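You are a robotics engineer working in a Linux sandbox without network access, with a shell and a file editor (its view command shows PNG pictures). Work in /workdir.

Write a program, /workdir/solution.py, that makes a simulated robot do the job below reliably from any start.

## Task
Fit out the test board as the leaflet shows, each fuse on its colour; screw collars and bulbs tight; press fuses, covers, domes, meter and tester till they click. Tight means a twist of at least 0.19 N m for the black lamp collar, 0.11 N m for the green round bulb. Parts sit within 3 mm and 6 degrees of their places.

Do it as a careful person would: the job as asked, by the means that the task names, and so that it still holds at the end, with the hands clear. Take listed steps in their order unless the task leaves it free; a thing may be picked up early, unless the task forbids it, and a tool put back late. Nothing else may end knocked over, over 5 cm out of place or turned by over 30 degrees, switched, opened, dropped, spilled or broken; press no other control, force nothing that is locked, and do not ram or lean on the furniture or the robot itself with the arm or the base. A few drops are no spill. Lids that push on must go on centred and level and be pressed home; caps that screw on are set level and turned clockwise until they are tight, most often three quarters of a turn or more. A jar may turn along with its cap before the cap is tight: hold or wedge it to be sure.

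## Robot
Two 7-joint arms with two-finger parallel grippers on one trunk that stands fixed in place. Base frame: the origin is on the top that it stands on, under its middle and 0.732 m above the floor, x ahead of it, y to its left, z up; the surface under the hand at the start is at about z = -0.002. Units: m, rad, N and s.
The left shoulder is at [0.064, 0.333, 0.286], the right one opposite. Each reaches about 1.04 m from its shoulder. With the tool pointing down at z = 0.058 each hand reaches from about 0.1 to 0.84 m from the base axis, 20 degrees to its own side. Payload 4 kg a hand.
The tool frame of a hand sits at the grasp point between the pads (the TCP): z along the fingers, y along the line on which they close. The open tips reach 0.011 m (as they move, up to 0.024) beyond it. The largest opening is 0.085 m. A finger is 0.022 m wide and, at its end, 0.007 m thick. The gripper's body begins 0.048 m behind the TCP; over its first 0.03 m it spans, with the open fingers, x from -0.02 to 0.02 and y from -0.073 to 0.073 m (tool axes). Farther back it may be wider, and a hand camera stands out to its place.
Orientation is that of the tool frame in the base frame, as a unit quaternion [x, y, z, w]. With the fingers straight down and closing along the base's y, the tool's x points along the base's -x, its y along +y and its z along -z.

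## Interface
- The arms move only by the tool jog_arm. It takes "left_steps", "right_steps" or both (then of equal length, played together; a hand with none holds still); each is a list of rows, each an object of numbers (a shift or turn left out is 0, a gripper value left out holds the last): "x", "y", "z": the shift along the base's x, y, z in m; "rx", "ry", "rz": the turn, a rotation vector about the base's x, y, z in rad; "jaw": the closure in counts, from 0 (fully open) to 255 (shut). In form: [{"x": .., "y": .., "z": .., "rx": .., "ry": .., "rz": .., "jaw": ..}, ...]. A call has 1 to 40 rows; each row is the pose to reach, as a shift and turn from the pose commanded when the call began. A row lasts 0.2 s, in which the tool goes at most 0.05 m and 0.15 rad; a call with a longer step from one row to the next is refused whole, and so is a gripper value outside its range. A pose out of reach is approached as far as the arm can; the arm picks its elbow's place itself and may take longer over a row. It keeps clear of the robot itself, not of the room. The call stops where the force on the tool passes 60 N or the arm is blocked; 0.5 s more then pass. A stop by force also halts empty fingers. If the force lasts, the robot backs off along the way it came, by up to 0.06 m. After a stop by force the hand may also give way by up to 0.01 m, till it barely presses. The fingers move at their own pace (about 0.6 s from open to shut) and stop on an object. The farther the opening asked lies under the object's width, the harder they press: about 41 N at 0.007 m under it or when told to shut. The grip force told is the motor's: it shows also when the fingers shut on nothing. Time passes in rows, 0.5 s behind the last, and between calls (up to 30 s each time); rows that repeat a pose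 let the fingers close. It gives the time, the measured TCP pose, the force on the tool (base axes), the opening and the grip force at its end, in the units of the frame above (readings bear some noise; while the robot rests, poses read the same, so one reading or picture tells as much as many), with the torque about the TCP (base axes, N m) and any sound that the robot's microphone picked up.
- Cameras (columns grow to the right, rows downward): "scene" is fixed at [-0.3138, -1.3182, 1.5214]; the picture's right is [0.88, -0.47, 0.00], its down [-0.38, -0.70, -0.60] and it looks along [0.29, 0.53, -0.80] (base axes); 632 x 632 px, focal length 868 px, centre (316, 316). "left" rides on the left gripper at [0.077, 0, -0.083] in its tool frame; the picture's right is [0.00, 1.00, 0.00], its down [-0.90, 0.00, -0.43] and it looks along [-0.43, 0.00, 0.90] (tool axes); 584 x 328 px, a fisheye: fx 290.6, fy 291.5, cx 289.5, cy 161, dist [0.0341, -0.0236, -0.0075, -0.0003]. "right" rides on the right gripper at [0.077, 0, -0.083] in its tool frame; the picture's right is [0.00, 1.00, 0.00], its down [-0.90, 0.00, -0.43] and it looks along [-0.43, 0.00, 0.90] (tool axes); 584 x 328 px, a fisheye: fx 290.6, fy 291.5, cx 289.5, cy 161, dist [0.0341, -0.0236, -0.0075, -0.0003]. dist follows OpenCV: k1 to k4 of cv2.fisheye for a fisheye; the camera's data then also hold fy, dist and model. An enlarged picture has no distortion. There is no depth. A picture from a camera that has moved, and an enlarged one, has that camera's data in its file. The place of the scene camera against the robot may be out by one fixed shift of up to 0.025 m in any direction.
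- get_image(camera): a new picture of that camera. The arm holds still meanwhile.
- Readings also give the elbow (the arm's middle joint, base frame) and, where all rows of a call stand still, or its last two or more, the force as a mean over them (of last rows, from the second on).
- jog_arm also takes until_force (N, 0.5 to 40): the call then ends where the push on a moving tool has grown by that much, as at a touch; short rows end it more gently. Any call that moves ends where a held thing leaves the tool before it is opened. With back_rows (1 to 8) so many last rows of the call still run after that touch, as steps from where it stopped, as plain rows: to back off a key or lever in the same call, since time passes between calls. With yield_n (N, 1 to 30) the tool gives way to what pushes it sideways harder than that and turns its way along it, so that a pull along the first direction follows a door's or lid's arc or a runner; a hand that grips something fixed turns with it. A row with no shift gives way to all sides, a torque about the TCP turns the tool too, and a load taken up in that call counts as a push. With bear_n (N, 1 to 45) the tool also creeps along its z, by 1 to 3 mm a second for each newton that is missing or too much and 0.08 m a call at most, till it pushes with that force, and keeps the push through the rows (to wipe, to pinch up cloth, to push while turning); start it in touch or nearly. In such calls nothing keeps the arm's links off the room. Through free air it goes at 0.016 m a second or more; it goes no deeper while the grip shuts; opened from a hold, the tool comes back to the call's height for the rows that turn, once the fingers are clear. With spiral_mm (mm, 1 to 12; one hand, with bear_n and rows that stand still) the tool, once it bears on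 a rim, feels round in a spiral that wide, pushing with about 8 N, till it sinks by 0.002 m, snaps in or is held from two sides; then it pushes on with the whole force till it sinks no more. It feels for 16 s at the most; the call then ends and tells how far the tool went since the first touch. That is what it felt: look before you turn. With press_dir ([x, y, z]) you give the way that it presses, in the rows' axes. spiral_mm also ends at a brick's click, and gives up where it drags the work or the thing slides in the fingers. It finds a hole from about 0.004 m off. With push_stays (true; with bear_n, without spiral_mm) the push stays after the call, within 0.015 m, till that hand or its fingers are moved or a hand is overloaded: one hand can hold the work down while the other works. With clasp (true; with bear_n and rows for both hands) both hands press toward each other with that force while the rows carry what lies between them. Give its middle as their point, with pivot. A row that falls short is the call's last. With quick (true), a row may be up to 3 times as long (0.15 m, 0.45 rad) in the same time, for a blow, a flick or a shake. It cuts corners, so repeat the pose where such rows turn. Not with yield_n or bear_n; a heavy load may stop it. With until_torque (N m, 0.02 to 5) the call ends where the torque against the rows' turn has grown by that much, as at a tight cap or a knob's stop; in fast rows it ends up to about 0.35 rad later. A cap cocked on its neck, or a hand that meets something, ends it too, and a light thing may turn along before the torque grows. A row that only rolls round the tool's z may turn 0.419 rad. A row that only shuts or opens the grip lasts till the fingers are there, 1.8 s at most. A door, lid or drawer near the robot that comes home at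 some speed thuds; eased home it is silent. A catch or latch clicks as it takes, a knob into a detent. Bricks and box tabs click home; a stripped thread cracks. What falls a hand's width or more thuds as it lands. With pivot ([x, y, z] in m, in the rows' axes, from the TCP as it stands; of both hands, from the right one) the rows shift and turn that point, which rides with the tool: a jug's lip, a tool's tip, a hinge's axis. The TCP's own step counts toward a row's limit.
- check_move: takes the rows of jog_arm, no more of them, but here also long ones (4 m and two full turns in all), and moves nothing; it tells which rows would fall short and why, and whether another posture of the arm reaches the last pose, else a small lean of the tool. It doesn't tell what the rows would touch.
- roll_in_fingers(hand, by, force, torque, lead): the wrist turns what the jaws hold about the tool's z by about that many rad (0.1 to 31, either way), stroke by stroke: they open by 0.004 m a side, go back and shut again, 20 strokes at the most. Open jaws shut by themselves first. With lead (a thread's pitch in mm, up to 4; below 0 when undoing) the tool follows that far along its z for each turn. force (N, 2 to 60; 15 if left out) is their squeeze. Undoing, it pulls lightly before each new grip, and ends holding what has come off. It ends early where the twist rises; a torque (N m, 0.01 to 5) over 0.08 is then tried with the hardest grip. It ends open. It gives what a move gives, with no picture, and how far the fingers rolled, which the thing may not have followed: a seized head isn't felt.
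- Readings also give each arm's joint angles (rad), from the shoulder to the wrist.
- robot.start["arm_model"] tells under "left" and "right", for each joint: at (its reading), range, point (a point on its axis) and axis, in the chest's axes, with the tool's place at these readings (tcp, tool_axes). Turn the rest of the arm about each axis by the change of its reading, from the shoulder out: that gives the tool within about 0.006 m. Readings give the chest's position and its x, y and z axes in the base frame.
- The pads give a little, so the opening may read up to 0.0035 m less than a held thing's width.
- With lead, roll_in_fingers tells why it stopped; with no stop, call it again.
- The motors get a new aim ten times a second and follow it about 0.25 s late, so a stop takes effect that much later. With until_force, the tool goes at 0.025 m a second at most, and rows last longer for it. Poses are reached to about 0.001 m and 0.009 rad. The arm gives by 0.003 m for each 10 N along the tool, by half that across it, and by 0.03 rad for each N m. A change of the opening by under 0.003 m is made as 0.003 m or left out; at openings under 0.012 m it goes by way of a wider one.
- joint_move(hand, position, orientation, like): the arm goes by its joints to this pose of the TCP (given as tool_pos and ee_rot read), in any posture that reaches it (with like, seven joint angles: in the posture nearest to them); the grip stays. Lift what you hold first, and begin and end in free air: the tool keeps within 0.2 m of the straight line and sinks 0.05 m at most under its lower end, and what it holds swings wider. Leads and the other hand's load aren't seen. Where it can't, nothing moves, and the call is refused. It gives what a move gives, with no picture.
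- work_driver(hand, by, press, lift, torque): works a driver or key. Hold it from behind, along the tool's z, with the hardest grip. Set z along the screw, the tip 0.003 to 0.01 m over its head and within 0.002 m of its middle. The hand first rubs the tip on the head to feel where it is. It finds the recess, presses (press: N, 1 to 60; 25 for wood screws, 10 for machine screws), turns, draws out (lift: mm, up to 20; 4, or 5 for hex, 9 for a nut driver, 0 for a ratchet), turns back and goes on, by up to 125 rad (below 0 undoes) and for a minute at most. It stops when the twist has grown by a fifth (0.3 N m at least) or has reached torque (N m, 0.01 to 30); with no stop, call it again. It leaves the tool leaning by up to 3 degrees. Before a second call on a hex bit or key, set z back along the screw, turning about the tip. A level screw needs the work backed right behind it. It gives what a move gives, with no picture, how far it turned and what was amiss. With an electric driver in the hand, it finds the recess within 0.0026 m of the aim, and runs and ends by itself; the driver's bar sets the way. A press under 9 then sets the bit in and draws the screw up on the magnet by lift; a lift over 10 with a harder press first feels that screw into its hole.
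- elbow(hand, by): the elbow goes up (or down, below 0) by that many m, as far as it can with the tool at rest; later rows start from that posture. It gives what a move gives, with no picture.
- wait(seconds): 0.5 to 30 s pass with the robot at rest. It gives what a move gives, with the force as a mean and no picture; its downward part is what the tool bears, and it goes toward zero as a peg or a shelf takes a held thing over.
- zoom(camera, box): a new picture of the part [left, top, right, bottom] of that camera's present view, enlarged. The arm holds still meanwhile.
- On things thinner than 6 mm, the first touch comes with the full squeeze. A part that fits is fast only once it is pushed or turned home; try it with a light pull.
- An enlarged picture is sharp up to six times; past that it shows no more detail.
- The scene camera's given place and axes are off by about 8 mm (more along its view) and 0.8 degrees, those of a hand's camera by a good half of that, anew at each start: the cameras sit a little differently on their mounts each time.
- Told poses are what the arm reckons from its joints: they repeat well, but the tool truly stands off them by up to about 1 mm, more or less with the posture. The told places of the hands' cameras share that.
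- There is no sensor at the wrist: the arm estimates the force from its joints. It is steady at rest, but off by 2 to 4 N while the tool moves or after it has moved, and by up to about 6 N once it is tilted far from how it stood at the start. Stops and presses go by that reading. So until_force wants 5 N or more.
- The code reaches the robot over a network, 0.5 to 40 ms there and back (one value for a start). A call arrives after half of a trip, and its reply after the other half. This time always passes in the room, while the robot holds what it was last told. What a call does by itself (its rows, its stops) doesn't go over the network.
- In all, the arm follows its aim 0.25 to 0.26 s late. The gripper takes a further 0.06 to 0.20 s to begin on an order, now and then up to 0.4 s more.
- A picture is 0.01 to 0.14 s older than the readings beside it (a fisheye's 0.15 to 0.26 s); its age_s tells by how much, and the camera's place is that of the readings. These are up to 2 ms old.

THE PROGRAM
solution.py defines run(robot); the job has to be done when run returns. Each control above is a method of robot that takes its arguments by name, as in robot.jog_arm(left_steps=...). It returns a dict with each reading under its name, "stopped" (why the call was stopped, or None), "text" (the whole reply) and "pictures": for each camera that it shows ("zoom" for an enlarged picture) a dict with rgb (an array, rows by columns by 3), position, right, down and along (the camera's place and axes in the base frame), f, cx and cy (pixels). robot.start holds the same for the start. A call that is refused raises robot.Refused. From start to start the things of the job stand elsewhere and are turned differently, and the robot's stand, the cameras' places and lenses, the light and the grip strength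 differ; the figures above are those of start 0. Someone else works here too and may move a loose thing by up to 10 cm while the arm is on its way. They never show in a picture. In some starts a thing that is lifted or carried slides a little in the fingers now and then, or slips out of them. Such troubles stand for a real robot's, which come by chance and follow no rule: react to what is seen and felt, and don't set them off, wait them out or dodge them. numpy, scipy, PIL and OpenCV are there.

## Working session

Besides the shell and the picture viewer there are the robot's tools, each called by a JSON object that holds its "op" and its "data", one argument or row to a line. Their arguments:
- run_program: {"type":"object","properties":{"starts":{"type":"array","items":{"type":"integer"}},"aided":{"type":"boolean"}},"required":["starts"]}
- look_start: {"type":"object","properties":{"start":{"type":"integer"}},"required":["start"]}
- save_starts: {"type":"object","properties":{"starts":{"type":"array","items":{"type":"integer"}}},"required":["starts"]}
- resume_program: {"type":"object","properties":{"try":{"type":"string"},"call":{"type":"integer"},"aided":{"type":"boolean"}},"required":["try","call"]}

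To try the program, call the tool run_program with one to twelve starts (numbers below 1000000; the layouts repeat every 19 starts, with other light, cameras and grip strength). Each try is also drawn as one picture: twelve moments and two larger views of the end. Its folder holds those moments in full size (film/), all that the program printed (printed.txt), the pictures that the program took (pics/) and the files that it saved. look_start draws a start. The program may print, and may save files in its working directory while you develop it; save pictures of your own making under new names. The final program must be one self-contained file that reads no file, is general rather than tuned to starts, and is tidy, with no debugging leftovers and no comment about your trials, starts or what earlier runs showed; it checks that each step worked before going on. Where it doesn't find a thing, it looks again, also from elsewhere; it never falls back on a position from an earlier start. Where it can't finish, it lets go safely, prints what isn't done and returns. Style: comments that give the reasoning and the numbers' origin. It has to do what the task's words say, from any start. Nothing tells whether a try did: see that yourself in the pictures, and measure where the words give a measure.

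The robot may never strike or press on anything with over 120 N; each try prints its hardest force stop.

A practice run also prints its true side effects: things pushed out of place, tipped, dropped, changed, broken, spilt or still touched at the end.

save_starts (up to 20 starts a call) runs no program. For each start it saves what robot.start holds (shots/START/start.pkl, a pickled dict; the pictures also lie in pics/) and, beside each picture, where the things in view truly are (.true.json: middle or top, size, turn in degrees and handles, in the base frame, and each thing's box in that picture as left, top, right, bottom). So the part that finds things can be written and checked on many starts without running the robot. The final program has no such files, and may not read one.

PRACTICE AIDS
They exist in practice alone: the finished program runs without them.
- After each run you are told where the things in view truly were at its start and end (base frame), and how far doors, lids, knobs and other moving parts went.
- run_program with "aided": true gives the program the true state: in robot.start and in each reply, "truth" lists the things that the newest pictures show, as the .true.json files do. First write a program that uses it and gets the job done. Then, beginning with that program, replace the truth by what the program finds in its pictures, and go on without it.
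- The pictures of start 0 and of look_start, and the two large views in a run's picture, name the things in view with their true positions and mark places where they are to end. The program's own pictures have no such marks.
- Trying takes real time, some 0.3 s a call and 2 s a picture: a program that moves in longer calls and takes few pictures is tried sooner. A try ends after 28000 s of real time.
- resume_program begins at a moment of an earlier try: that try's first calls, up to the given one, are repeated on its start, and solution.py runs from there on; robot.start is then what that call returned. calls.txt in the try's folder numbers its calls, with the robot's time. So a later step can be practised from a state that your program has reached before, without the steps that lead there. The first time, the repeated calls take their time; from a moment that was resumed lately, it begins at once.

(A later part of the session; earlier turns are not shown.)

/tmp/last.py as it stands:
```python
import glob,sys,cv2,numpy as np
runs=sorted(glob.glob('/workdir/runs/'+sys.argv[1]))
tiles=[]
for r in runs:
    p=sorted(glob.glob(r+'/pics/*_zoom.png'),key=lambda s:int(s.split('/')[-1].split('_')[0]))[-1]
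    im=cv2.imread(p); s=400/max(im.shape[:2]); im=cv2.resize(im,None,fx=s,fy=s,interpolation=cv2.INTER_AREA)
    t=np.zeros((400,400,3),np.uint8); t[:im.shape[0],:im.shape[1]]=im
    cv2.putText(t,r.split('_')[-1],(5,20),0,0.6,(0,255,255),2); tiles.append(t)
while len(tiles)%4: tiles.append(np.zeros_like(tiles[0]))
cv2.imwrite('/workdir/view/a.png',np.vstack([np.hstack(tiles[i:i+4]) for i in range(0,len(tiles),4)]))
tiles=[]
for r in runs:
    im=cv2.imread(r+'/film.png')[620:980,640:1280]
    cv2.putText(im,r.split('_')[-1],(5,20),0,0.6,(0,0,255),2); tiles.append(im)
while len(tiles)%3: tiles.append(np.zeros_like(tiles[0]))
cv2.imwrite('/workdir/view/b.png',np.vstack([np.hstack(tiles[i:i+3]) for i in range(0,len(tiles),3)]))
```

{"op": "run_program", "data": {
  "starts": [237,238,239,240,241,242,243,244,245,246,247,248]
}}

```text
start 237: the program ran to its end; ended at 1130 s after 527 calls; force stops 0; side effects: none; picture: runs/038_start237/film.png
truly, at the start (base frame, m): porcelain tumbler switch middle [0.45, 0.197, 0.011], turned -63.0 degrees; porcelain lamp holder middle [0.423, -0.636, 0.006], turned 103.0 degrees; porcelain tumbler switch middle [0.507, 0.356, 0.011], turned 133.0 degrees; porcelain lamp holder middle [0.462, -0.337, 0.006], turned 5.0 degrees; red cartridge fuse middle [0.087, -0.016, 0.001], turned 29.0 degrees; yellow cartridge fuse middle [0.207, 0.159, 0.001], turned -27.0 degrees; blue cartridge fuse middle [0.342, 0.376, 0.001], turned -88.0 degrees; porcelain fuse cover middle [0.505, 0.066, 0.006], turned 140.0 degrees; porcelain fuse cover middle [0.369, 0.24, 0.006], turned -16.0 degrees; porcelain fuse cover middle [0.28, 0.148, 0.006], turned 138.0 degrees; brown switch dome middle [0.26, 0.276,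 0.003], turned 35.0 degrees; brown switch dome middle [0.228, -0.579, 0.003], turned -90.0 degrees; square volt meter middle [0.588, 0.176, 0.007], turned 19.0 degrees; orange socket tester middle [0.059, -0.568, 0.012], turned 138.0 degrees; black lamp collar middle [0.455, -0.195, 0.005], turned -111.0 degrees; black lamp collar middle [0.549, -0.531, 0.005], turned -146.0 degrees
truly, at the end (base frame, m): porcelain tumbler switch middle [0.276, -0.169, 0.035], turned -93.0 degrees; porcelain lamp holder middle [0.38, -0.176, 0.03], turned 172.0 degrees; porcelain tumbler switch middle [0.27, -0.255, 0.035], turned 86.0 degrees; porcelain lamp holder middle [0.373, -0.262, 0.03], turned -19.0 degrees; yellow cartridge fuse middle [0.285, -0.025, 0.027], turned -94.0 degrees; blue cartridge fuse middle [0.281, -0.083, 0.027], turned -94.0 degrees; porcelain fuse cover middle [0.289, 0.033, 0.03], turned 85.0 degrees; porcelain fuse cover middle [0.285, -0.025, 0.03], turned 86.0 degrees; porcelain fuse cover middle [0.281, -0.083, 0.03], turned 86.0 degrees; brown switch dome middle [0.275, -0.169, 0.027], turned 19.0 degrees; brown switch dome middle [0.269, -0.255, 0.027], turned 6.0 degrees; square volt meter middle [0.392, 0.01, 0.025], turned -94.0 degrees; orange socket tester middle [0.386, -0.075, 0.034], turned -94.0 degrees; black lamp collar middle [0.379, -0.176, 0.029], turned -95.0 degrees; black lamp collar middle [0.373, -0.262, 0.029], turned -84.0 degrees; green round bulb middle [0.373, -0.262, 0.057], turned 40.0 degrees
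Trying again: this cover belongs on another fuse
Trying again: this cover belongs on another fuse
Trying again: the fuse cover is not where it was
The board is fitted out.

start 238: the program ran to its end; ended at 1238 s after 576 calls; force stops 0; side effects: none; picture: runs/038_start238/film.png
truly, at the start (base frame, m): porcelain tumbler switch middle [0.551, -0.218, 0.018], turned 150.0 degrees; porcelain lamp holder middle [-0.028, -0.687, 0.013], turned 57.0 degrees; porcelain tumbler switch middle [0.041, -0.146, 0.018], turned -142.0 degrees; porcelain lamp holder middle [0.241, -0.946, 0.013], turned 137.0 degrees; red cartridge fuse middle [0.019, -0.22, 0.009], turned -155.0 degrees; yellow cartridge fuse middle [0.056, -0.444, 0.009], turned 22.0 degrees; blue cartridge fuse middle [0.109, -0.074, 0.009], turned -141.0 degrees; porcelain fuse cover middle [0.411, -0.108, 0.014], turned 153.0 degrees; porcelain fuse cover middle [0.548, -0.088, 0.014], turned -36.0 degrees; porcelain fuse cover middle [0.246, -0.106, 0.014], turned 81.0 degrees; brown switch dome middle [0.433, 0.003, 0.011], turned 8.0 degrees; brown switch dome middle [-0.005, -0.561, 0.011], turned -177.0 degrees; square volt meter middle [0.369, -0.203, 0.014], turned 128.0 degrees; orange socket tester middle [0.038, -0.969, 0.02], turned 97.0 degrees; black lamp collar middle [0.306, -0.856, 0.013], turned 179.0 degrees; black lamp collar middle [0.381, -0.543, 0.013], turned 81.0 degrees
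truly, at the end (base frame, m): porcelain tumbler switch middle [0.17, -0.593, 0.042], turned 81.0 degrees; porcelain lamp holder middle [0.272, -0.608, 0.037], turned 108.0 degrees; porcelain tumbler switch middle [0.182, -0.508, 0.042], turned 81.0 degrees; porcelain lamp holder middle [0.285, -0.523, 0.037], turned 170.0 degrees; red cartridge fuse middle [0.212, -0.308, 0.035], turned 82.0 degrees; yellow cartridge fuse middle [0.202, -0.365, 0.035], turned 81.0 degrees; blue cartridge fuse middle [0.195, -0.422, 0.035], turned 81.0 degrees; porcelain fuse cover middle [0.212, -0.308, 0.038], turned 82.0 degrees; porcelain fuse cover middle [0.203, -0.365, 0.038], turned 81.0 degrees; porcelain fuse cover middle [0.194, -0.422, 0.038], turned 82.0 degrees; brown switch dome middle [0.169, -0.592, 0.035], turned -101.0 degrees; brown switch dome middle [0.182, -0.507, 0.035], turned -156.0 degrees; square volt meter middle [0.312, -0.338, 0.032], turned -98.0 degrees; orange socket tester middle [0.3, -0.422, 0.041], turned -98.0 degrees; black lamp collar middle [0.285, -0.523, 0.037], turned -164.0 degrees; black lamp collar middle [0.272, -0.608, 0.037], turned 55.0 degrees
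Trying again: the yellow fuse is not where it was
Trying again: the yellow fuse does not sit as it should
Trying again: this cover belongs on another fuse
Trying again: this cover belongs on another fuse
The board is fitted out.

start 239: the program ran to its end; ended at 1137 s after 517 calls; force stops 0; side effects: none; picture: runs/038_start239/film.png
truly, at the start (base frame, m): porcelain tumbler switch middle [0.695, 0.259, 0.015], turned 137.0 degrees; porcelain lamp holder middle [0.457, -0.491, 0.01], turned -78.0 degrees; porcelain tumbler switch middle [0.229, 0.135, 0.015], turned 110.0 degrees; porcelain lamp holder middle [0.54, -0.419, 0.01], turned 16.0 degrees; red cartridge fuse middle [0.16, 0.353, 0.005], turned -145.0 degrees; yellow cartridge fuse middle [0.157, -0.127, 0.005], turned -48.0 degrees; blue cartridge fuse middle [0.141, 0.257, 0.005], turned 119.0 degrees; porcelain fuse cover middle [0.502, 0.085, 0.01], turned -170.0 degrees; porcelain fuse cover middle [0.307, 0.107, 0.01], turned -174.0 degrees; porcelain fuse cover middle [0.306, 0.24, 0.01], turned -51.0 degrees; brown switch dome middle [0.49, 0.26, 0.007], turned -68.0 degrees; brown switch dome middle [0.246, -0.524, 0.007], turned 82.0 degrees; square volt meter middle [0.487, -0.072, 0.011], turned 88.0 degrees; orange socket tester middle [0.523, -0.607, 0.016], turned -108.0 degrees; black lamp collar middle [0.135, -0.528, 0.009], turned -107.0 degrees; black lamp collar middle [0.441, -0.608, 0.009], turned -56.0 degrees
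truly, at the end (base frame, m): porcelain tumbler switch middle [0.301, -0.271, 0.039], turned -89.0 degrees; porcelain lamp holder middle [0.404, -0.183, 0.034], turned -27.0 degrees; porcelain tumbler switch middle [0.301, -0.184, 0.039], turned 90.0 degrees; porcelain lamp holder middle [0.405, -0.27, 0.034], turned 62.0 degrees; red cartridge fuse middle [0.298, 0.017, 0.031], turned -90.0 degrees; yellow cartridge fuse middle [0.3, -0.041, 0.031], turned 90.0 degrees; blue cartridge fuse middle [0.3, -0.099, 0.032], turned -90.0 degrees; porcelain fuse cover middle [0.298, 0.017, 0.034], turned 90.0 degrees; porcelain fuse cover middle [0.299, -0.041, 0.034], turned 90.0 degrees; porcelain fuse cover middle [0.299, -0.099, 0.034], turned -90.0 degrees; brown switch dome middle [0.301, -0.271, 0.031], turned 159.0 degrees; brown switch dome middle [0.3, -0.185, 0.031], turned -158.0 degrees; square volt meter middle [0.403, 0.003, 0.029], turned -90.0 degrees; orange socket tester middle [0.404, -0.082, 0.038], turned -90.0 degrees; black lamp collar middle [0.405, -0.27, 0.033], turned -42.0 degrees; black lamp collar middle [0.404, -0.184, 0.033], turned 6.0 degrees
Trying again: the switch dome is not where it was
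The board is fitted out.

start 240: the program ran to its end; ended at 1096 s after 524 calls; force stops 0; side effects: none; picture: runs/038_start240/film.png
truly, at the start (base frame, m): porcelain tumbler switch middle [0.483, -0.097, 0.019], turned -134.0 degrees; porcelain lamp holder middle [0.157, -0.343, 0.014], turned -143.0 degrees; porcelain tumbler switch middle [0.597, 0.155, 0.019], turned 134.0 degrees; porcelain lamp holder middle [0.286, -0.503, 0.014], turned -4.0 degrees; red cartridge fuse middle [0.358, 0.132, 0.01], turned -88.0 degrees; yellow cartridge fuse middle [0.456, 0.105, 0.01], turned 121.0 degrees; blue cartridge fuse middle [0.163, -0.092, 0.01], turned -133.0 degrees; porcelain fuse cover middle [0.577, 0.074, 0.014], turned 114.0 degrees; porcelain fuse cover middle [0.162, 0.155, 0.014], turned 152.0 degrees; porcelain fuse cover middle [0.501, 0.371, 0.014], turned -133.0 degrees; brown switch dome middle [0.338, 0.233, 0.011], turned 108.0 degrees; brown switch dome middle [0.508, -0.656, 0.011], turned 70.0 degrees; square volt meter middle [0.501, -0.009, 0.015], turned 98.0 degrees; orange socket tester middle [0.19, -0.227, 0.02], turned -19.0 degrees; black lamp collar middle [0.479, -0.539, 0.013], turned -138.0 degrees; black lamp collar middle [0.162, -0.544, 0.013], turned 124.0 degrees
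truly, at the end (base frame, m): porcelain tumbler switch middle [0.283, -0.293, 0.043], turned -89.0 degrees; porcelain lamp holder middle [0.387, -0.291, 0.038], turned 42.0 degrees; porcelain tumbler switch middle [0.281, -0.208, 0.043], turned 90.0 degrees; porcelain lamp holder middle [0.385, -0.205, 0.038], turned 69.0 degrees; red cartridge fuse middle [0.277, -0.005, 0.036], turned -89.0 degrees; yellow cartridge fuse middle [0.278, -0.063, 0.036], turned 91.0 degrees; blue cartridge fuse middle [0.279, -0.121, 0.036], turned -89.0 degrees; porcelain fuse cover middle [0.277, -0.005, 0.039], turned 91.0 degrees; porcelain fuse cover middle [0.278, -0.063, 0.039], turned 91.0 degrees; porcelain fuse cover middle [0.279, -0.121, 0.039], turned 91.0 degrees; brown switch dome middle [0.282, -0.293, 0.036], turned 50.0 degrees; brown switch dome middle [0.281, -0.207, 0.036], turned 173.0 degrees; square volt meter middle [0.381, -0.018, 0.033], turned -89.0 degrees; orange socket tester middle [0.383, -0.103, 0.042], turned -89.0 degrees; black lamp collar middle [0.385, -0.205, 0.038], turned -93.0 degrees; black lamp collar middle [0.386, -0.291, 0.038], turned 167.0 degrees
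Trying again: this cover belongs on another fuse
Trying again: this cover belongs on another fuse
Trying again: this cover belongs on another fuse
The board is fitted out.

start 241: the program ran to its end; ended at 1061 s after 499 calls; force stops 0; side effects: none; picture: runs/038_start241/film.png
truly, at the start (base frame, m): porcelain tumbler switch middle [0.405, 0.074, 0.02], turned -169.0 degrees; porcelain lamp holder middle [0.151, -0.468, 0.015], turned 60.0 degrees; porcelain tumbler switch middle [0.433, 0.326, 0.02], turned -121.0 degrees; porcelain lamp holder middle [0.289, -0.527, 0.015], turned 41.0 degrees; red cartridge fuse middle [0.075, 0.097, 0.01], turned 79.0 degrees; yellow cartridge fuse middle [0.402, 0.161, 0.01], turned -157.0 degrees; blue cartridge fuse middle [0.545, 0.092, 0.01], turned 101.0 degrees; porcelain fuse cover middle [0.225, 0.17, 0.015], turned 3.0 degrees; porcelain fuse cover middle [0.314, 0.139, 0.015], turned -78.0 degrees; porcelain fuse cover middle [0.365, 0.257, 0.015], turned -17.0 degrees; brown switch dome middle [0.227, 0.3, 0.012], turned 152.0 degrees; brown switch dome middle [0.206, -0.581, 0.012], turned -136.0 degrees; square volt meter middle [0.297, 0.057, 0.016], turned -162.0 degrees; orange socket tester middle [0.486, -0.338, 0.021], turned -15.0 degrees; black lamp collar middle [0.5, -0.589, 0.014], turned 19.0 degrees; black lamp collar middle [0.635, -0.567, 0.014], turned 166.0 degrees
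truly, at the end (base frame, m): porcelain tumbler switch middle [0.294, -0.231, 0.044], turned 98.0 degrees; porcelain lamp holder middle [0.395, -0.214, 0.039], turned -175.0 degrees; porcelain tumbler switch middle [0.307, -0.316, 0.044], turned 99.0 degrees; porcelain lamp holder middle [0.41, -0.299, 0.039], turned 73.0 degrees; red cartridge fuse middle [0.263, -0.031, 0.036], turned 99.0 degrees; yellow cartridge fuse middle [0.271, -0.088, 0.036], turned 99.0 degrees; blue cartridge fuse middle [0.28, -0.145, 0.036], turned 99.0 degrees; porcelain fuse cover middle [0.262, -0.031, 0.039], turned -81.0 degrees; porcelain fuse cover middle [0.271, -0.088, 0.039], turned -81.0 degrees; porcelain fuse cover middle [0.28, -0.145, 0.039], turned 99.0 degrees; brown switch dome middle [0.294, -0.23, 0.036], turned 149.0 degrees; brown switch dome middle [0.307, -0.315, 0.036], turned -139.0 degrees; square volt meter middle [0.367, -0.029, 0.034], turned -81.0 degrees; orange socket tester middle [0.381, -0.113, 0.043], turned -81.0 degrees; black lamp collar middle [0.41, -0.299, 0.038], turned 57.0 degrees; black lamp collar middle [0.396, -0.214, 0.038], turned -141.0 degrees
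Trying again: the fuse cover has been moved
Trying again: this cover belongs on another fuse
Trying again: this cover belongs on another fuse
Trying again: a move was cut short: stopped in row 5 (right hand): the held thing left the tool; the commanded pose is now the measured one
Trying again: the lamp holder does not sit as it should
The board is fitted out.

start 242: the program ran to its end; ended at 1043 s after 478 calls; force stops 0; side effects: none; picture: runs/038_start242/film.png
truly, at the start (base frame, m): porcelain tumbler switch middle [0.503, -0.124, 0.012], turned -161.0 degrees; porcelain lamp holder middle [0.466, -0.191, 0.007], turned -85.0 degrees; porcelain tumbler switch middle [0.576, 0.292, 0.012], turned 71.0 degrees; porcelain lamp holder middle [0.497, -0.48, 0.007], turned -61.0 degrees; red cartridge fuse middle [0.492, 0.322, 0.003], turned -37.0 degrees; yellow cartridge fuse middle [0.124, 0.225, 0.003], turned 26.0 degrees; blue cartridge fuse middle [0.312, 0.417, 0.003], turned 127.0 degrees; porcelain fuse cover middle [0.669, 0.171, 0.008], turned -17.0 degrees; porcelain fuse cover middle [0.427, 0.393, 0.008], turned 76.0 degrees; porcelain fuse cover middle [0.238, 0.397, 0.008], turned -5.0 degrees; brown switch dome middle [0.497, 0.231, 0.005], turned 160.0 degrees; brown switch dome middle [0.186, -0.396, 0.005], turned -67.0 degrees; square volt meter middle [0.512, 0.003, 0.008], turned -144.0 degrees; orange socket tester middle [0.138, 0.007, 0.014], turned -125.0 degrees; black lamp collar middle [0.412, -0.461, 0.007], turned -17.0 degrees; black lamp collar middle [0.113, -0.078, 0.007], turned -142.0 degrees
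truly, at the end (base frame, m): porcelain tumbler switch middle [0.27, -0.121, 0.036], turned 79.0 degrees; porcelain lamp holder middle [0.39, -0.057, 0.031], turned -90.0 degrees; porcelain tumbler switch middle [0.287, -0.037, 0.036], turned -101.0 degrees; porcelain lamp holder middle [0.373, -0.142, 0.031], turned -14.0 degrees; red cartridge fuse middle [0.328, 0.162, 0.029], turned -101.0 degrees; yellow cartridge fuse middle [0.316, 0.105, 0.029], turned 79.0 degrees; blue cartridge fuse middle [0.305, 0.048, 0.029], turned 79.0 degrees; porcelain fuse cover middle [0.327, 0.162, 0.032], turned -101.0 degrees; porcelain fuse cover middle [0.316, 0.105, 0.032], turned 79.0 degrees; porcelain fuse cover middle [0.304, 0.048, 0.032], turned -101.0 degrees; brown switch dome middle [0.287, -0.036, 0.029], turned 102.0 degrees; brown switch dome middle [0.27, -0.12, 0.029], turned -179.0 degrees; square volt meter middle [0.426, 0.127, 0.027], turned -102.0 degrees; orange socket tester middle [0.41, 0.043, 0.036], turned -101.0 degrees; black lamp collar middle [0.389, -0.056, 0.031], turned 31.0 degrees; black lamp collar middle [0.372, -0.141, 0.031], turned 163.0 degrees
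Trying again: this cover belongs on another fuse
Trying again: this cover belongs on another fuse
Trying again: this cover belongs on another fuse
The board is fitted out.

start 243: the program ran to its end; ended at 997 s after 452 calls; force stops 0; side effects: none; picture: runs/038_start243/film.png
truly, at the start (base frame, m): porcelain tumbler switch middle [0.115, -0.236, 0.02], turned 54.0 degrees; porcelain lamp holder middle [0.476, -0.654, 0.015], turned -66.0 degrees; porcelain tumbler switch middle [0.106, -0.068, 0.02], turned 110.0 degrees; porcelain lamp holder middle [0.41, -0.726, 0.015], turned -35.0 degrees; red cartridge fuse middle [0.17, 0.086, 0.01], turned -79.0 degrees; yellow cartridge fuse middle [0.441, -0.011, 0.01], turned -36.0 degrees; blue cartridge fuse middle [0.385, 0.114, 0.01], turned 50.0 degrees; porcelain fuse cover middle [0.102, 0.098, 0.015], turned 177.0 degrees; porcelain fuse cover middle [0.264, -0.005, 0.015], turned 71.0 degrees; porcelain fuse cover middle [0.36, 0.054, 0.015], turned -95.0 degrees; brown switch dome middle [0.514, -0.127, 0.012], turned -85.0 degrees; brown switch dome middle [0.482, -0.85, 0.012], turned -9.0 degrees; square volt meter middle [0.475, -0.29, 0.016], turned 176.0 degrees; orange socket tester middle [0.158, -0.434, 0.021], turned 115.0 degrees; black lamp collar middle [0.478, -0.374, 0.014], turned -63.0 degrees; black lamp collar middle [0.213, -0.754, 0.014], turned -115.0 degrees
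truly, at the end (base frame, m): porcelain lamp holder middle [0.347, -0.51, 0.039], turned -59.0 degrees; porcelain lamp holder middle [0.354, -0.424, 0.039], turned -27.0 degrees; red cartridge fuse middle [0.266, -0.215, 0.036], turned -94.0 degrees; yellow cartridge fuse middle [0.262, -0.272, 0.036], turned 86.0 degrees; blue cartridge fuse middle [0.258, -0.33, 0.036], turned 86.0 degrees; porcelain fuse cover middle [0.266, -0.214, 0.039], turned 86.0 degrees; porcelain fuse cover middle [0.261, -0.272, 0.039], turned 85.0 degrees; porcelain fuse cover middle [0.257, -0.33, 0.039], turned -94.0 degrees; brown switch dome middle [0.244, -0.502, 0.036], turned -163.0 degrees; brown switch dome middle [0.25, -0.416, 0.036], turned -82.0 degrees; square volt meter middle [0.368, -0.238, 0.034], turned -95.0 degrees; orange socket tester middle [0.362, -0.322, 0.043], turned -95.0 degrees; black lamp collar middle [0.347, -0.51, 0.038], turned -84.0 degrees; black lamp collar middle [0.354, -0.424, 0.038], turned -61.0 degrees; green round bulb middle [0.347, -0.51, 0.066], turned 23.0 degrees; green round bulb middle [0.354, -0.424, 0.066], turned 90.0 degrees
Trying again: this cover belongs on another fuse
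The board is fitted out.

start 244: the program ran to its end; ended at 1036 s after 455 calls; force stops 0; side effects: none; picture: runs/038_start244/film.png
truly, at the start (base frame, m): porcelain tumbler switch middle [0.543, 0.45, 0.017], turned 69.0 degrees; porcelain lamp holder middle [0.453, -0.503, 0.012], turned -167.0 degrees; porcelain tumbler switch middle [0.097, 0.087, 0.017], turned -88.0 degrees; porcelain lamp holder middle [0.607, -0.459, 0.012], turned 142.0 degrees; red cartridge fuse middle [0.367, 0.463, 0.008], turned -3.0 degrees; yellow cartridge fuse middle [0.194, -0.194, 0.008], turned -160.0 degrees; blue cartridge fuse middle [0.085, 0.159, 0.008], turned -13.0 degrees; porcelain fuse cover middle [0.427, 0.267, 0.013], turned 109.0 degrees; porcelain fuse cover middle [0.248, 0.183, 0.013], turned -114.0 degrees; porcelain fuse cover middle [0.457, 0.176, 0.013], turned 7.0 degrees; brown switch dome middle [0.186, 0.365, 0.01], turned 173.0 degrees; brown switch dome middle [0.251, -0.45, 0.01], turned -108.0 degrees; square volt meter middle [0.517, -0.047, 0.013], turned 123.0 degrees; orange socket tester middle [0.55, -0.243, 0.019], turned 115.0 degrees; black lamp collar middle [0.227, -0.577, 0.012], turned 48.0 degrees; black lamp collar middle [0.574, -0.374, 0.012], turned -16.0 degrees
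truly, at the end (base frame, m): porcelain tumbler switch middle [0.302, -0.144, 0.041], turned -80.0 degrees; porcelain lamp holder middle [0.418, -0.213, 0.036], turned -60.0 degrees; porcelain tumbler switch middle [0.315, -0.229, 0.041], turned 99.0 degrees; porcelain lamp holder middle [0.404, -0.128, 0.036], turned 169.0 degrees; red cartridge fuse middle [0.271, 0.056, 0.034], turned -81.0 degrees; porcelain fuse cover middle [0.271, 0.056, 0.037], turned 99.0 degrees; porcelain fuse cover middle [0.28, -0.001, 0.037], turned -81.0 degrees; porcelain fuse cover middle [0.289, -0.059, 0.037], turned 99.0 degrees; brown switch dome middle [0.315, -0.229, 0.034], turned -117.0 degrees; brown switch dome middle [0.302, -0.144, 0.034], turned 5.0 degrees; square volt meter middle [0.376, 0.057, 0.031], turned -81.0 degrees; orange socket tester middle [0.389, -0.027, 0.041], turned -81.0 degrees; black lamp collar middle [0.405, -0.128, 0.036], turned 130.0 degrees; black lamp collar middle [0.418, -0.213, 0.036], turned 3.0 degrees; green round bulb middle [0.418, -0.213, 0.064], turned 48.0 degrees; green round bulb middle [0.405, -0.128, 0.064], turned -4.0 degrees
Trying again: the bulb is not where it was
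The board is fitted out.

start 245: the program ran to its end; ended at 1125 s after 525 calls; force stops 0; side effects: none; picture: runs/038_start245/film.png
truly, at the start (base frame, m): porcelain tumbler switch middle [0.182, 0.147, 0.016], turned 151.0 degrees; porcelain lamp holder middle [0.075, -0.522, 0.011], turned -92.0 degrees; porcelain tumbler switch middle [0.282, 0.062, 0.016], turned 40.0 degrees; porcelain lamp holder middle [0.063, -0.421, 0.011], turned 176.0 degrees; red cartridge fuse middle [0.377, 0.076, 0.006], turned -117.0 degrees; yellow cartridge fuse middle [0.412, 0.16, 0.006], turned 104.0 degrees; blue cartridge fuse middle [0.229, 0.258, 0.006], turned 106.0 degrees; porcelain fuse cover middle [0.47, -0.183, 0.011], turned 73.0 degrees; porcelain fuse cover middle [0.447, 0.053, 0.011], turned 178.0 degrees; porcelain fuse cover middle [0.352, 0.245, 0.011], turned -74.0 degrees; brown switch dome middle [0.609, -0.041, 0.008], turned 165.0 degrees; brown switch dome middle [0.362, -0.648, 0.008], turned -96.0 degrees; square volt meter middle [0.471, -0.275, 0.012], turned 10.0 degrees; orange socket tester middle [0.547, -0.62, 0.017], turned -85.0 degrees; black lamp collar middle [0.481, -0.693, 0.01], turned -8.0 degrees; black lamp collar middle [0.214, -0.662, 0.01], turned 64.0 degrees
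truly, at the end (base frame, m): porcelain tumbler switch middle [0.234, -0.258, 0.04], turned -98.0 degrees; porcelain lamp holder middle [0.337, -0.27, 0.035], turned -25.0 degrees; porcelain tumbler switch middle [0.225, -0.344, 0.04], turned 84.0 degrees; porcelain lamp holder middle [0.328, -0.355, 0.035], turned -94.0 degrees; red cartridge fuse middle [0.255, -0.057, 0.032], turned -96.0 degrees; yellow cartridge fuse middle [0.249, -0.115, 0.032], turned 84.0 degrees; blue cartridge fuse middle [0.242, -0.173, 0.032], turned 84.0 degrees; porcelain fuse cover middle [0.255, -0.057, 0.036], turned 84.0 degrees; porcelain fuse cover middle [0.249, -0.115, 0.036], turned -96.0 degrees; porcelain fuse cover middle [0.242, -0.173, 0.036], turned -96.0 degrees; brown switch dome middle [0.233, -0.258, 0.033], turned 109.0 degrees; brown switch dome middle [0.224, -0.343, 0.032], turned -75.0 degrees; square volt meter middle [0.357, -0.083, 0.03], turned -96.0 degrees; orange socket tester middle [0.348, -0.168, 0.039], turned -96.0 degrees; black lamp collar middle [0.337, -0.269, 0.035], turned 44.0 degrees; black lamp collar middle [0.328, -0.355, 0.035], turned 119.0 degrees
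Trying again: this cover belongs on another fuse
Trying again: this cover belongs on another fuse
Trying again: the switch has been moved
The board is fitted out.

start 246: the program ran to its end; ended at 1291 s after 580 calls; force stops 0; side effects: none; picture: runs/038_start246/film.png
truly, at the start (base frame, m): porcelain tumbler switch middle [0.494, 0.048, 0.012], turned 49.0 degrees; porcelain lamp holder middle [0.379, -0.59, 0.007], turned 171.0 degrees; porcelain tumbler switch middle [0.328, 0.265, 0.012], turned 39.0 degrees; porcelain lamp holder middle [0.102, -0.226, 0.007], turned -115.0 degrees; red cartridge fuse middle [0.415, 0.235, 0.002], turned 32.0 degrees; yellow cartridge fuse middle [0.116, 0.248, 0.002], turned -49.0 degrees; blue cartridge fuse middle [0.107, 0.024, 0.002], turned 0.0 degrees; porcelain fuse cover middle [0.172, -0.109, 0.007], turned -177.0 degrees; porcelain fuse cover middle [0.581, 0.153, 0.007], turned 90.0 degrees; porcelain fuse cover middle [0.411, 0.132, 0.007], turned 112.0 degrees; brown switch dome middle [0.506, 0.265, 0.004], turned 172.0 degrees; brown switch dome middle [0.287, -0.563, 0.004], turned -111.0 degrees; square volt meter middle [0.248, 0.154, 0.008], turned 73.0 degrees; orange socket tester middle [0.515, -0.156, 0.013], turned 83.0 degrees; black lamp collar middle [0.712, -0.531, 0.006], turned 105.0 degrees; black lamp collar middle [0.512, -0.636, 0.006], turned 51.0 degrees
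truly, at the end (base frame, m): porcelain tumbler switch middle [0.318, -0.305, 0.036], turned -82.0 degrees; porcelain lamp holder middle [0.408, -0.204, 0.031], turned -128.0 degrees; porcelain tumbler switch middle [0.306, -0.22, 0.036], turned -82.0 degrees; porcelain lamp holder middle [0.421, -0.289, 0.031], turned -78.0 degrees; red cartridge fuse middle [0.276, -0.019, 0.028], turned -82.0 degrees; yellow cartridge fuse middle [0.285, -0.077, 0.029], turned 98.0 degrees; blue cartridge fuse middle [0.294, -0.134, 0.028], turned 98.0 degrees; porcelain fuse cover middle [0.276, -0.019, 0.031], turned 98.0 degrees; porcelain fuse cover middle [0.284, -0.077, 0.031], turned 98.0 degrees; porcelain fuse cover middle [0.293, -0.134, 0.031], turned 98.0 degrees; brown switch dome middle [0.318, -0.304, 0.028], turned 105.0 degrees; brown switch dome middle [0.305, -0.219, 0.028], turned -3.0 degrees; square volt meter middle [0.381, -0.019, 0.026], turned -82.0 degrees; orange socket tester middle [0.394, -0.103, 0.035], turned -82.0 degrees; black lamp collar middle [0.408, -0.204, 0.03], turned 155.0 degrees; black lamp collar middle [0.421, -0.289, 0.03], turned 84.0 degrees
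Trying again: this cover belongs on another fuse
Trying again: the tester does not sit as it should
The board is fitted out.

start 247: the program ran to its end; ended at 1033 s after 460 calls; force stops 0; side effects: none; picture: runs/038_start247/film.png
truly, at the start (base frame, m): porcelain tumbler switch middle [0.432, 0.023, 0.016], turned -7.0 degrees; porcelain lamp holder middle [0.081, -0.424, 0.011], turned -74.0 degrees; porcelain tumbler switch middle [0.258, -0.05, 0.016], turned 76.0 degrees; porcelain lamp holder middle [0.141, -0.833, 0.011], turned 19.0 degrees; red cartridge fuse middle [0.033, -0.132, 0.007], turned 97.0 degrees; yellow cartridge fuse middle [0.175, -0.092, 0.007], turned 133.0 degrees; blue cartridge fuse middle [0.024, -0.086, 0.007], turned 94.0 degrees; porcelain fuse cover middle [0.426, -0.315, 0.012], turned -91.0 degrees; porcelain fuse cover middle [0.528, -0.154, 0.012], turned 41.0 degrees; porcelain fuse cover middle [0.099, 0.087, 0.012], turned 114.0 degrees; brown switch dome middle [0.279, 0.039, 0.009], turned 41.0 degrees; brown switch dome middle [0.341, -0.748, 0.009], turned 118.0 degrees; square volt meter middle [0.589, -0.045, 0.012], turned -169.0 degrees; orange socket tester middle [0.264, -0.844, 0.018], turned -110.0 degrees; black lamp collar middle [0.152, -0.67, 0.011], turned 49.0 degrees; black lamp collar middle [0.496, -0.751, 0.011], turned -15.0 degrees
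truly, at the end (base frame, m): porcelain tumbler switch middle [0.219, -0.406, 0.04], turned -89.0 degrees; porcelain lamp holder middle [0.324, -0.49, 0.035], turned -28.0 degrees; porcelain tumbler switch middle [0.22, -0.492, 0.04], turned -89.0 degrees; porcelain lamp holder middle [0.322, -0.403, 0.035], turned 80.0 degrees; yellow cartridge fuse middle [0.217, -0.261, 0.033], turned -89.0 degrees; porcelain fuse cover middle [0.216, -0.203, 0.036], turned -89.0 degrees; porcelain fuse cover middle [0.217, -0.261, 0.036], turned -90.0 degrees; porcelain fuse cover middle [0.218, -0.319, 0.036], turned 91.0 degrees; brown switch dome middle [0.22, -0.491, 0.033], turned -66.0 degrees; brown switch dome middle [0.219, -0.405, 0.033], turned 118.0 degrees; square volt meter middle [0.32, -0.216, 0.03], turned -89.0 degrees; orange socket tester middle [0.322, -0.301, 0.039], turned -89.0 degrees; black lamp collar middle [0.324, -0.489, 0.035], turned 93.0 degrees; black lamp collar middle [0.323, -0.403, 0.035], turned 15.0 degrees; green round bulb middle [0.323, -0.403, 0.063], turned 8.0 degrees; green round bulb middle [0.324, -0.489, 0.063], turned 16.0 degrees
Trying again: this cover belongs on another fuse
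The board is fitted out.

start 248: the program ran to its end; ended at 1208 s after 549 calls; force stops 0; side effects: none; picture: runs/038_start248/film.png
truly, at the start (base frame, m): porcelain tumbler switch middle [0.635, 0.357, 0.013], turned 134.0 degrees; porcelain lamp holder middle [0.459, -0.32, 0.008], turned 91.0 degrees; porcelain tumbler switch middle [0.689, 0.169, 0.013], turned 13.0 degrees; porcelain lamp holder middle [0.404, -0.428, 0.008], turned -80.0 degrees; red cartridge fuse middle [0.443, 0.555, 0.003], turned 97.0 degrees; yellow cartridge fuse middle [0.349, 0.388, 0.003], turned -134.0 degrees; blue cartridge fuse middle [0.185, 0.173, 0.003], turned 158.0 degrees; porcelain fuse cover middle [0.452, 0.345, 0.008], turned -103.0 degrees; porcelain fuse cover middle [0.369, 0.48, 0.008], turned -125.0 degrees; porcelain fuse cover middle [0.677, 0.502, 0.008], turned -118.0 degrees; brown switch dome middle [0.514, 0.452, 0.005], turned 110.0 degrees; brown switch dome middle [0.248, -0.399, 0.005], turned -97.0 degrees; square volt meter middle [0.592, 0.27, 0.009], turned 88.0 degrees; orange socket tester middle [0.062, -0.212, 0.014], turned -118.0 degrees; black lamp collar middle [0.314, -0.313, 0.007], turned -140.0 degrees; black lamp collar middle [0.519, 0.005, 0.007], turned -86.0 degrees
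truly, at the end (base frame, m): porcelain tumbler switch middle [0.31, 0.025, 0.037], turned 79.0 degrees; porcelain lamp holder middle [0.413, 0.007, 0.032], turned 151.0 degrees; porcelain lamp holder middle [0.398, -0.078, 0.032], turned -39.0 degrees; red cartridge fuse middle [0.348, 0.224, 0.029], turned 79.0 degrees; yellow cartridge fuse middle [0.337, 0.167, 0.029], turned -101.0 degrees; blue cartridge fuse middle [0.326, 0.11, 0.029], turned 79.0 degrees; porcelain fuse cover middle [0.347, 0.224, 0.032], turned -101.0 degrees; porcelain fuse cover middle [0.337, 0.167, 0.032], turned -101.0 degrees; porcelain fuse cover middle [0.326, 0.11, 0.032], turned -101.0 degrees; brown switch dome middle [0.31, 0.026, 0.029], turned 21.0 degrees; brown switch dome middle [0.295, -0.059, 0.029], turned -76.0 degrees; square volt meter middle [0.447, 0.191, 0.027], turned -100.0 degrees; orange socket tester middle [0.432, 0.107, 0.036], turned -101.0 degrees; black lamp collar middle [0.397, -0.078, 0.031], turned -107.0 degrees; black lamp collar middle [0.413, 0.007, 0.031], turned -66.0 degrees; green round bulb middle [0.397, -0.078, 0.059], turned 29.0 degrees
Trying again: this cover belongs on another fuse
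Trying again: a move was cut short: stopped (left hand): the held thing left the tool; the commanded pose is now the measured one
The board is fitted out.
```

```bash
cd /workdir && cmp solution.py runs/038_start248/solution.py && echo "solution.py is the tested file" && python3 /tmp/last.py '038*' && for r in runs/038*; do echo $r rolls $(grep -c roll_in $r/calls.txt) pics $(ls $r/pics/*.png | wc -l) "$(tail -1 $r/printed.txt)"; done
```

```text
solution.py is the tested file
runs/038_start237 rolls 4 pics 162 The board is fitted out.
runs/038_start238 rolls 4 pics 180 The board is fitted out.
runs/038_start239 rolls 4 pics 156 The board is fitted out.
runs/038_start240 rolls 4 pics 154 The board is fitted out.
runs/038_start241 rolls 4 pics 158 The board is fitted out.
runs/038_start242 rolls 4 pics 145 The board is fitted out.
runs/038_start243 rolls 4 pics 146 The board is fitted out.
runs/038_start244 rolls 4 pics 145 The board is fitted out.
runs/038_start245 rolls 4 pics 180 The board is fitted out.
runs/038_start246 rolls 4 pics 173 The board is fitted out.
runs/038_start247 rolls 4 pics 147 The board is fitted out.
runs/038_start248 rolls 4 pics 193 The board is fitted out.
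```

View /workdir/view/a.png

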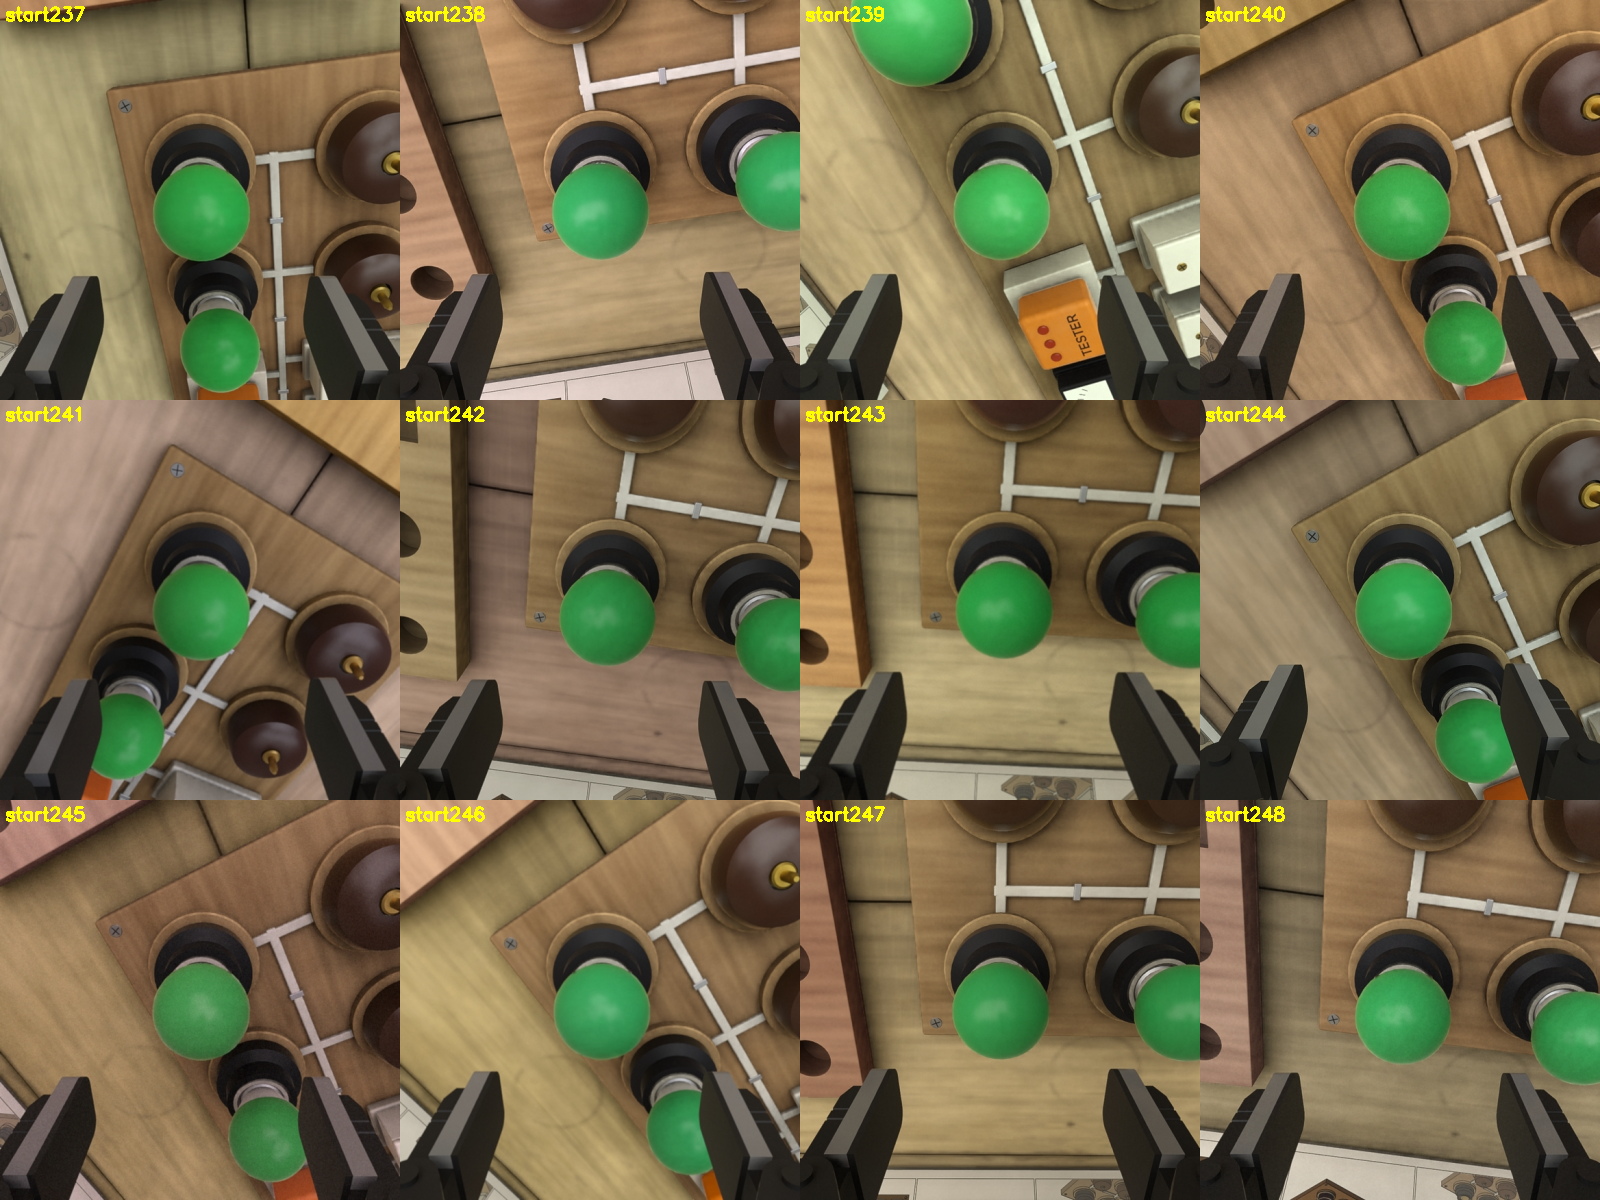

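```bash
cd /workdir && cat > /tmp/sheet.py <<'E'
import glob,sys,cv2,numpy as np
out,S=sys.argv[1],int(sys.argv[2]); N=1920//S
num=lambda s:int(s.split('/')[-1].split('_')[0])
tiles=[]
for spec in sys.argv[3:]:
    r,a,b,k=map(int,spec.split(':'))
    for p in [p for p in sorted(glob.glob(f'/workdir/runs/038_start{r}/pics/*_zoom.png'),key=num) if a<=num(p)<=b][::k]:
        t=cv2.resize(cv2.imread(p),(S,S),interpolation=cv2.INTER_AREA)
        cv2.putText(t,f'{r}/{num(p)}',(3,14),0,0.45,(0,255,255),1); tiles.append(t)
while len(tiles)%N: tiles.append(np.zeros_like(tiles[0]))
cv2.imwrite(f'/workdir/view/{out}.png',np.vstack([np.hstack(tiles[i:i+N]) for i in range(0,len(tiles),N)]))
print(len(tiles))
E
python3 /tmp/sheet.py a 160 237:140:175:2 244:130:165:2 247:130:165:2 243:205:270:1 248:200:370:1; python3 /tmp/sheet.py b 160 241:240:460:1 246:330:450:1
```

```text
84
96
```

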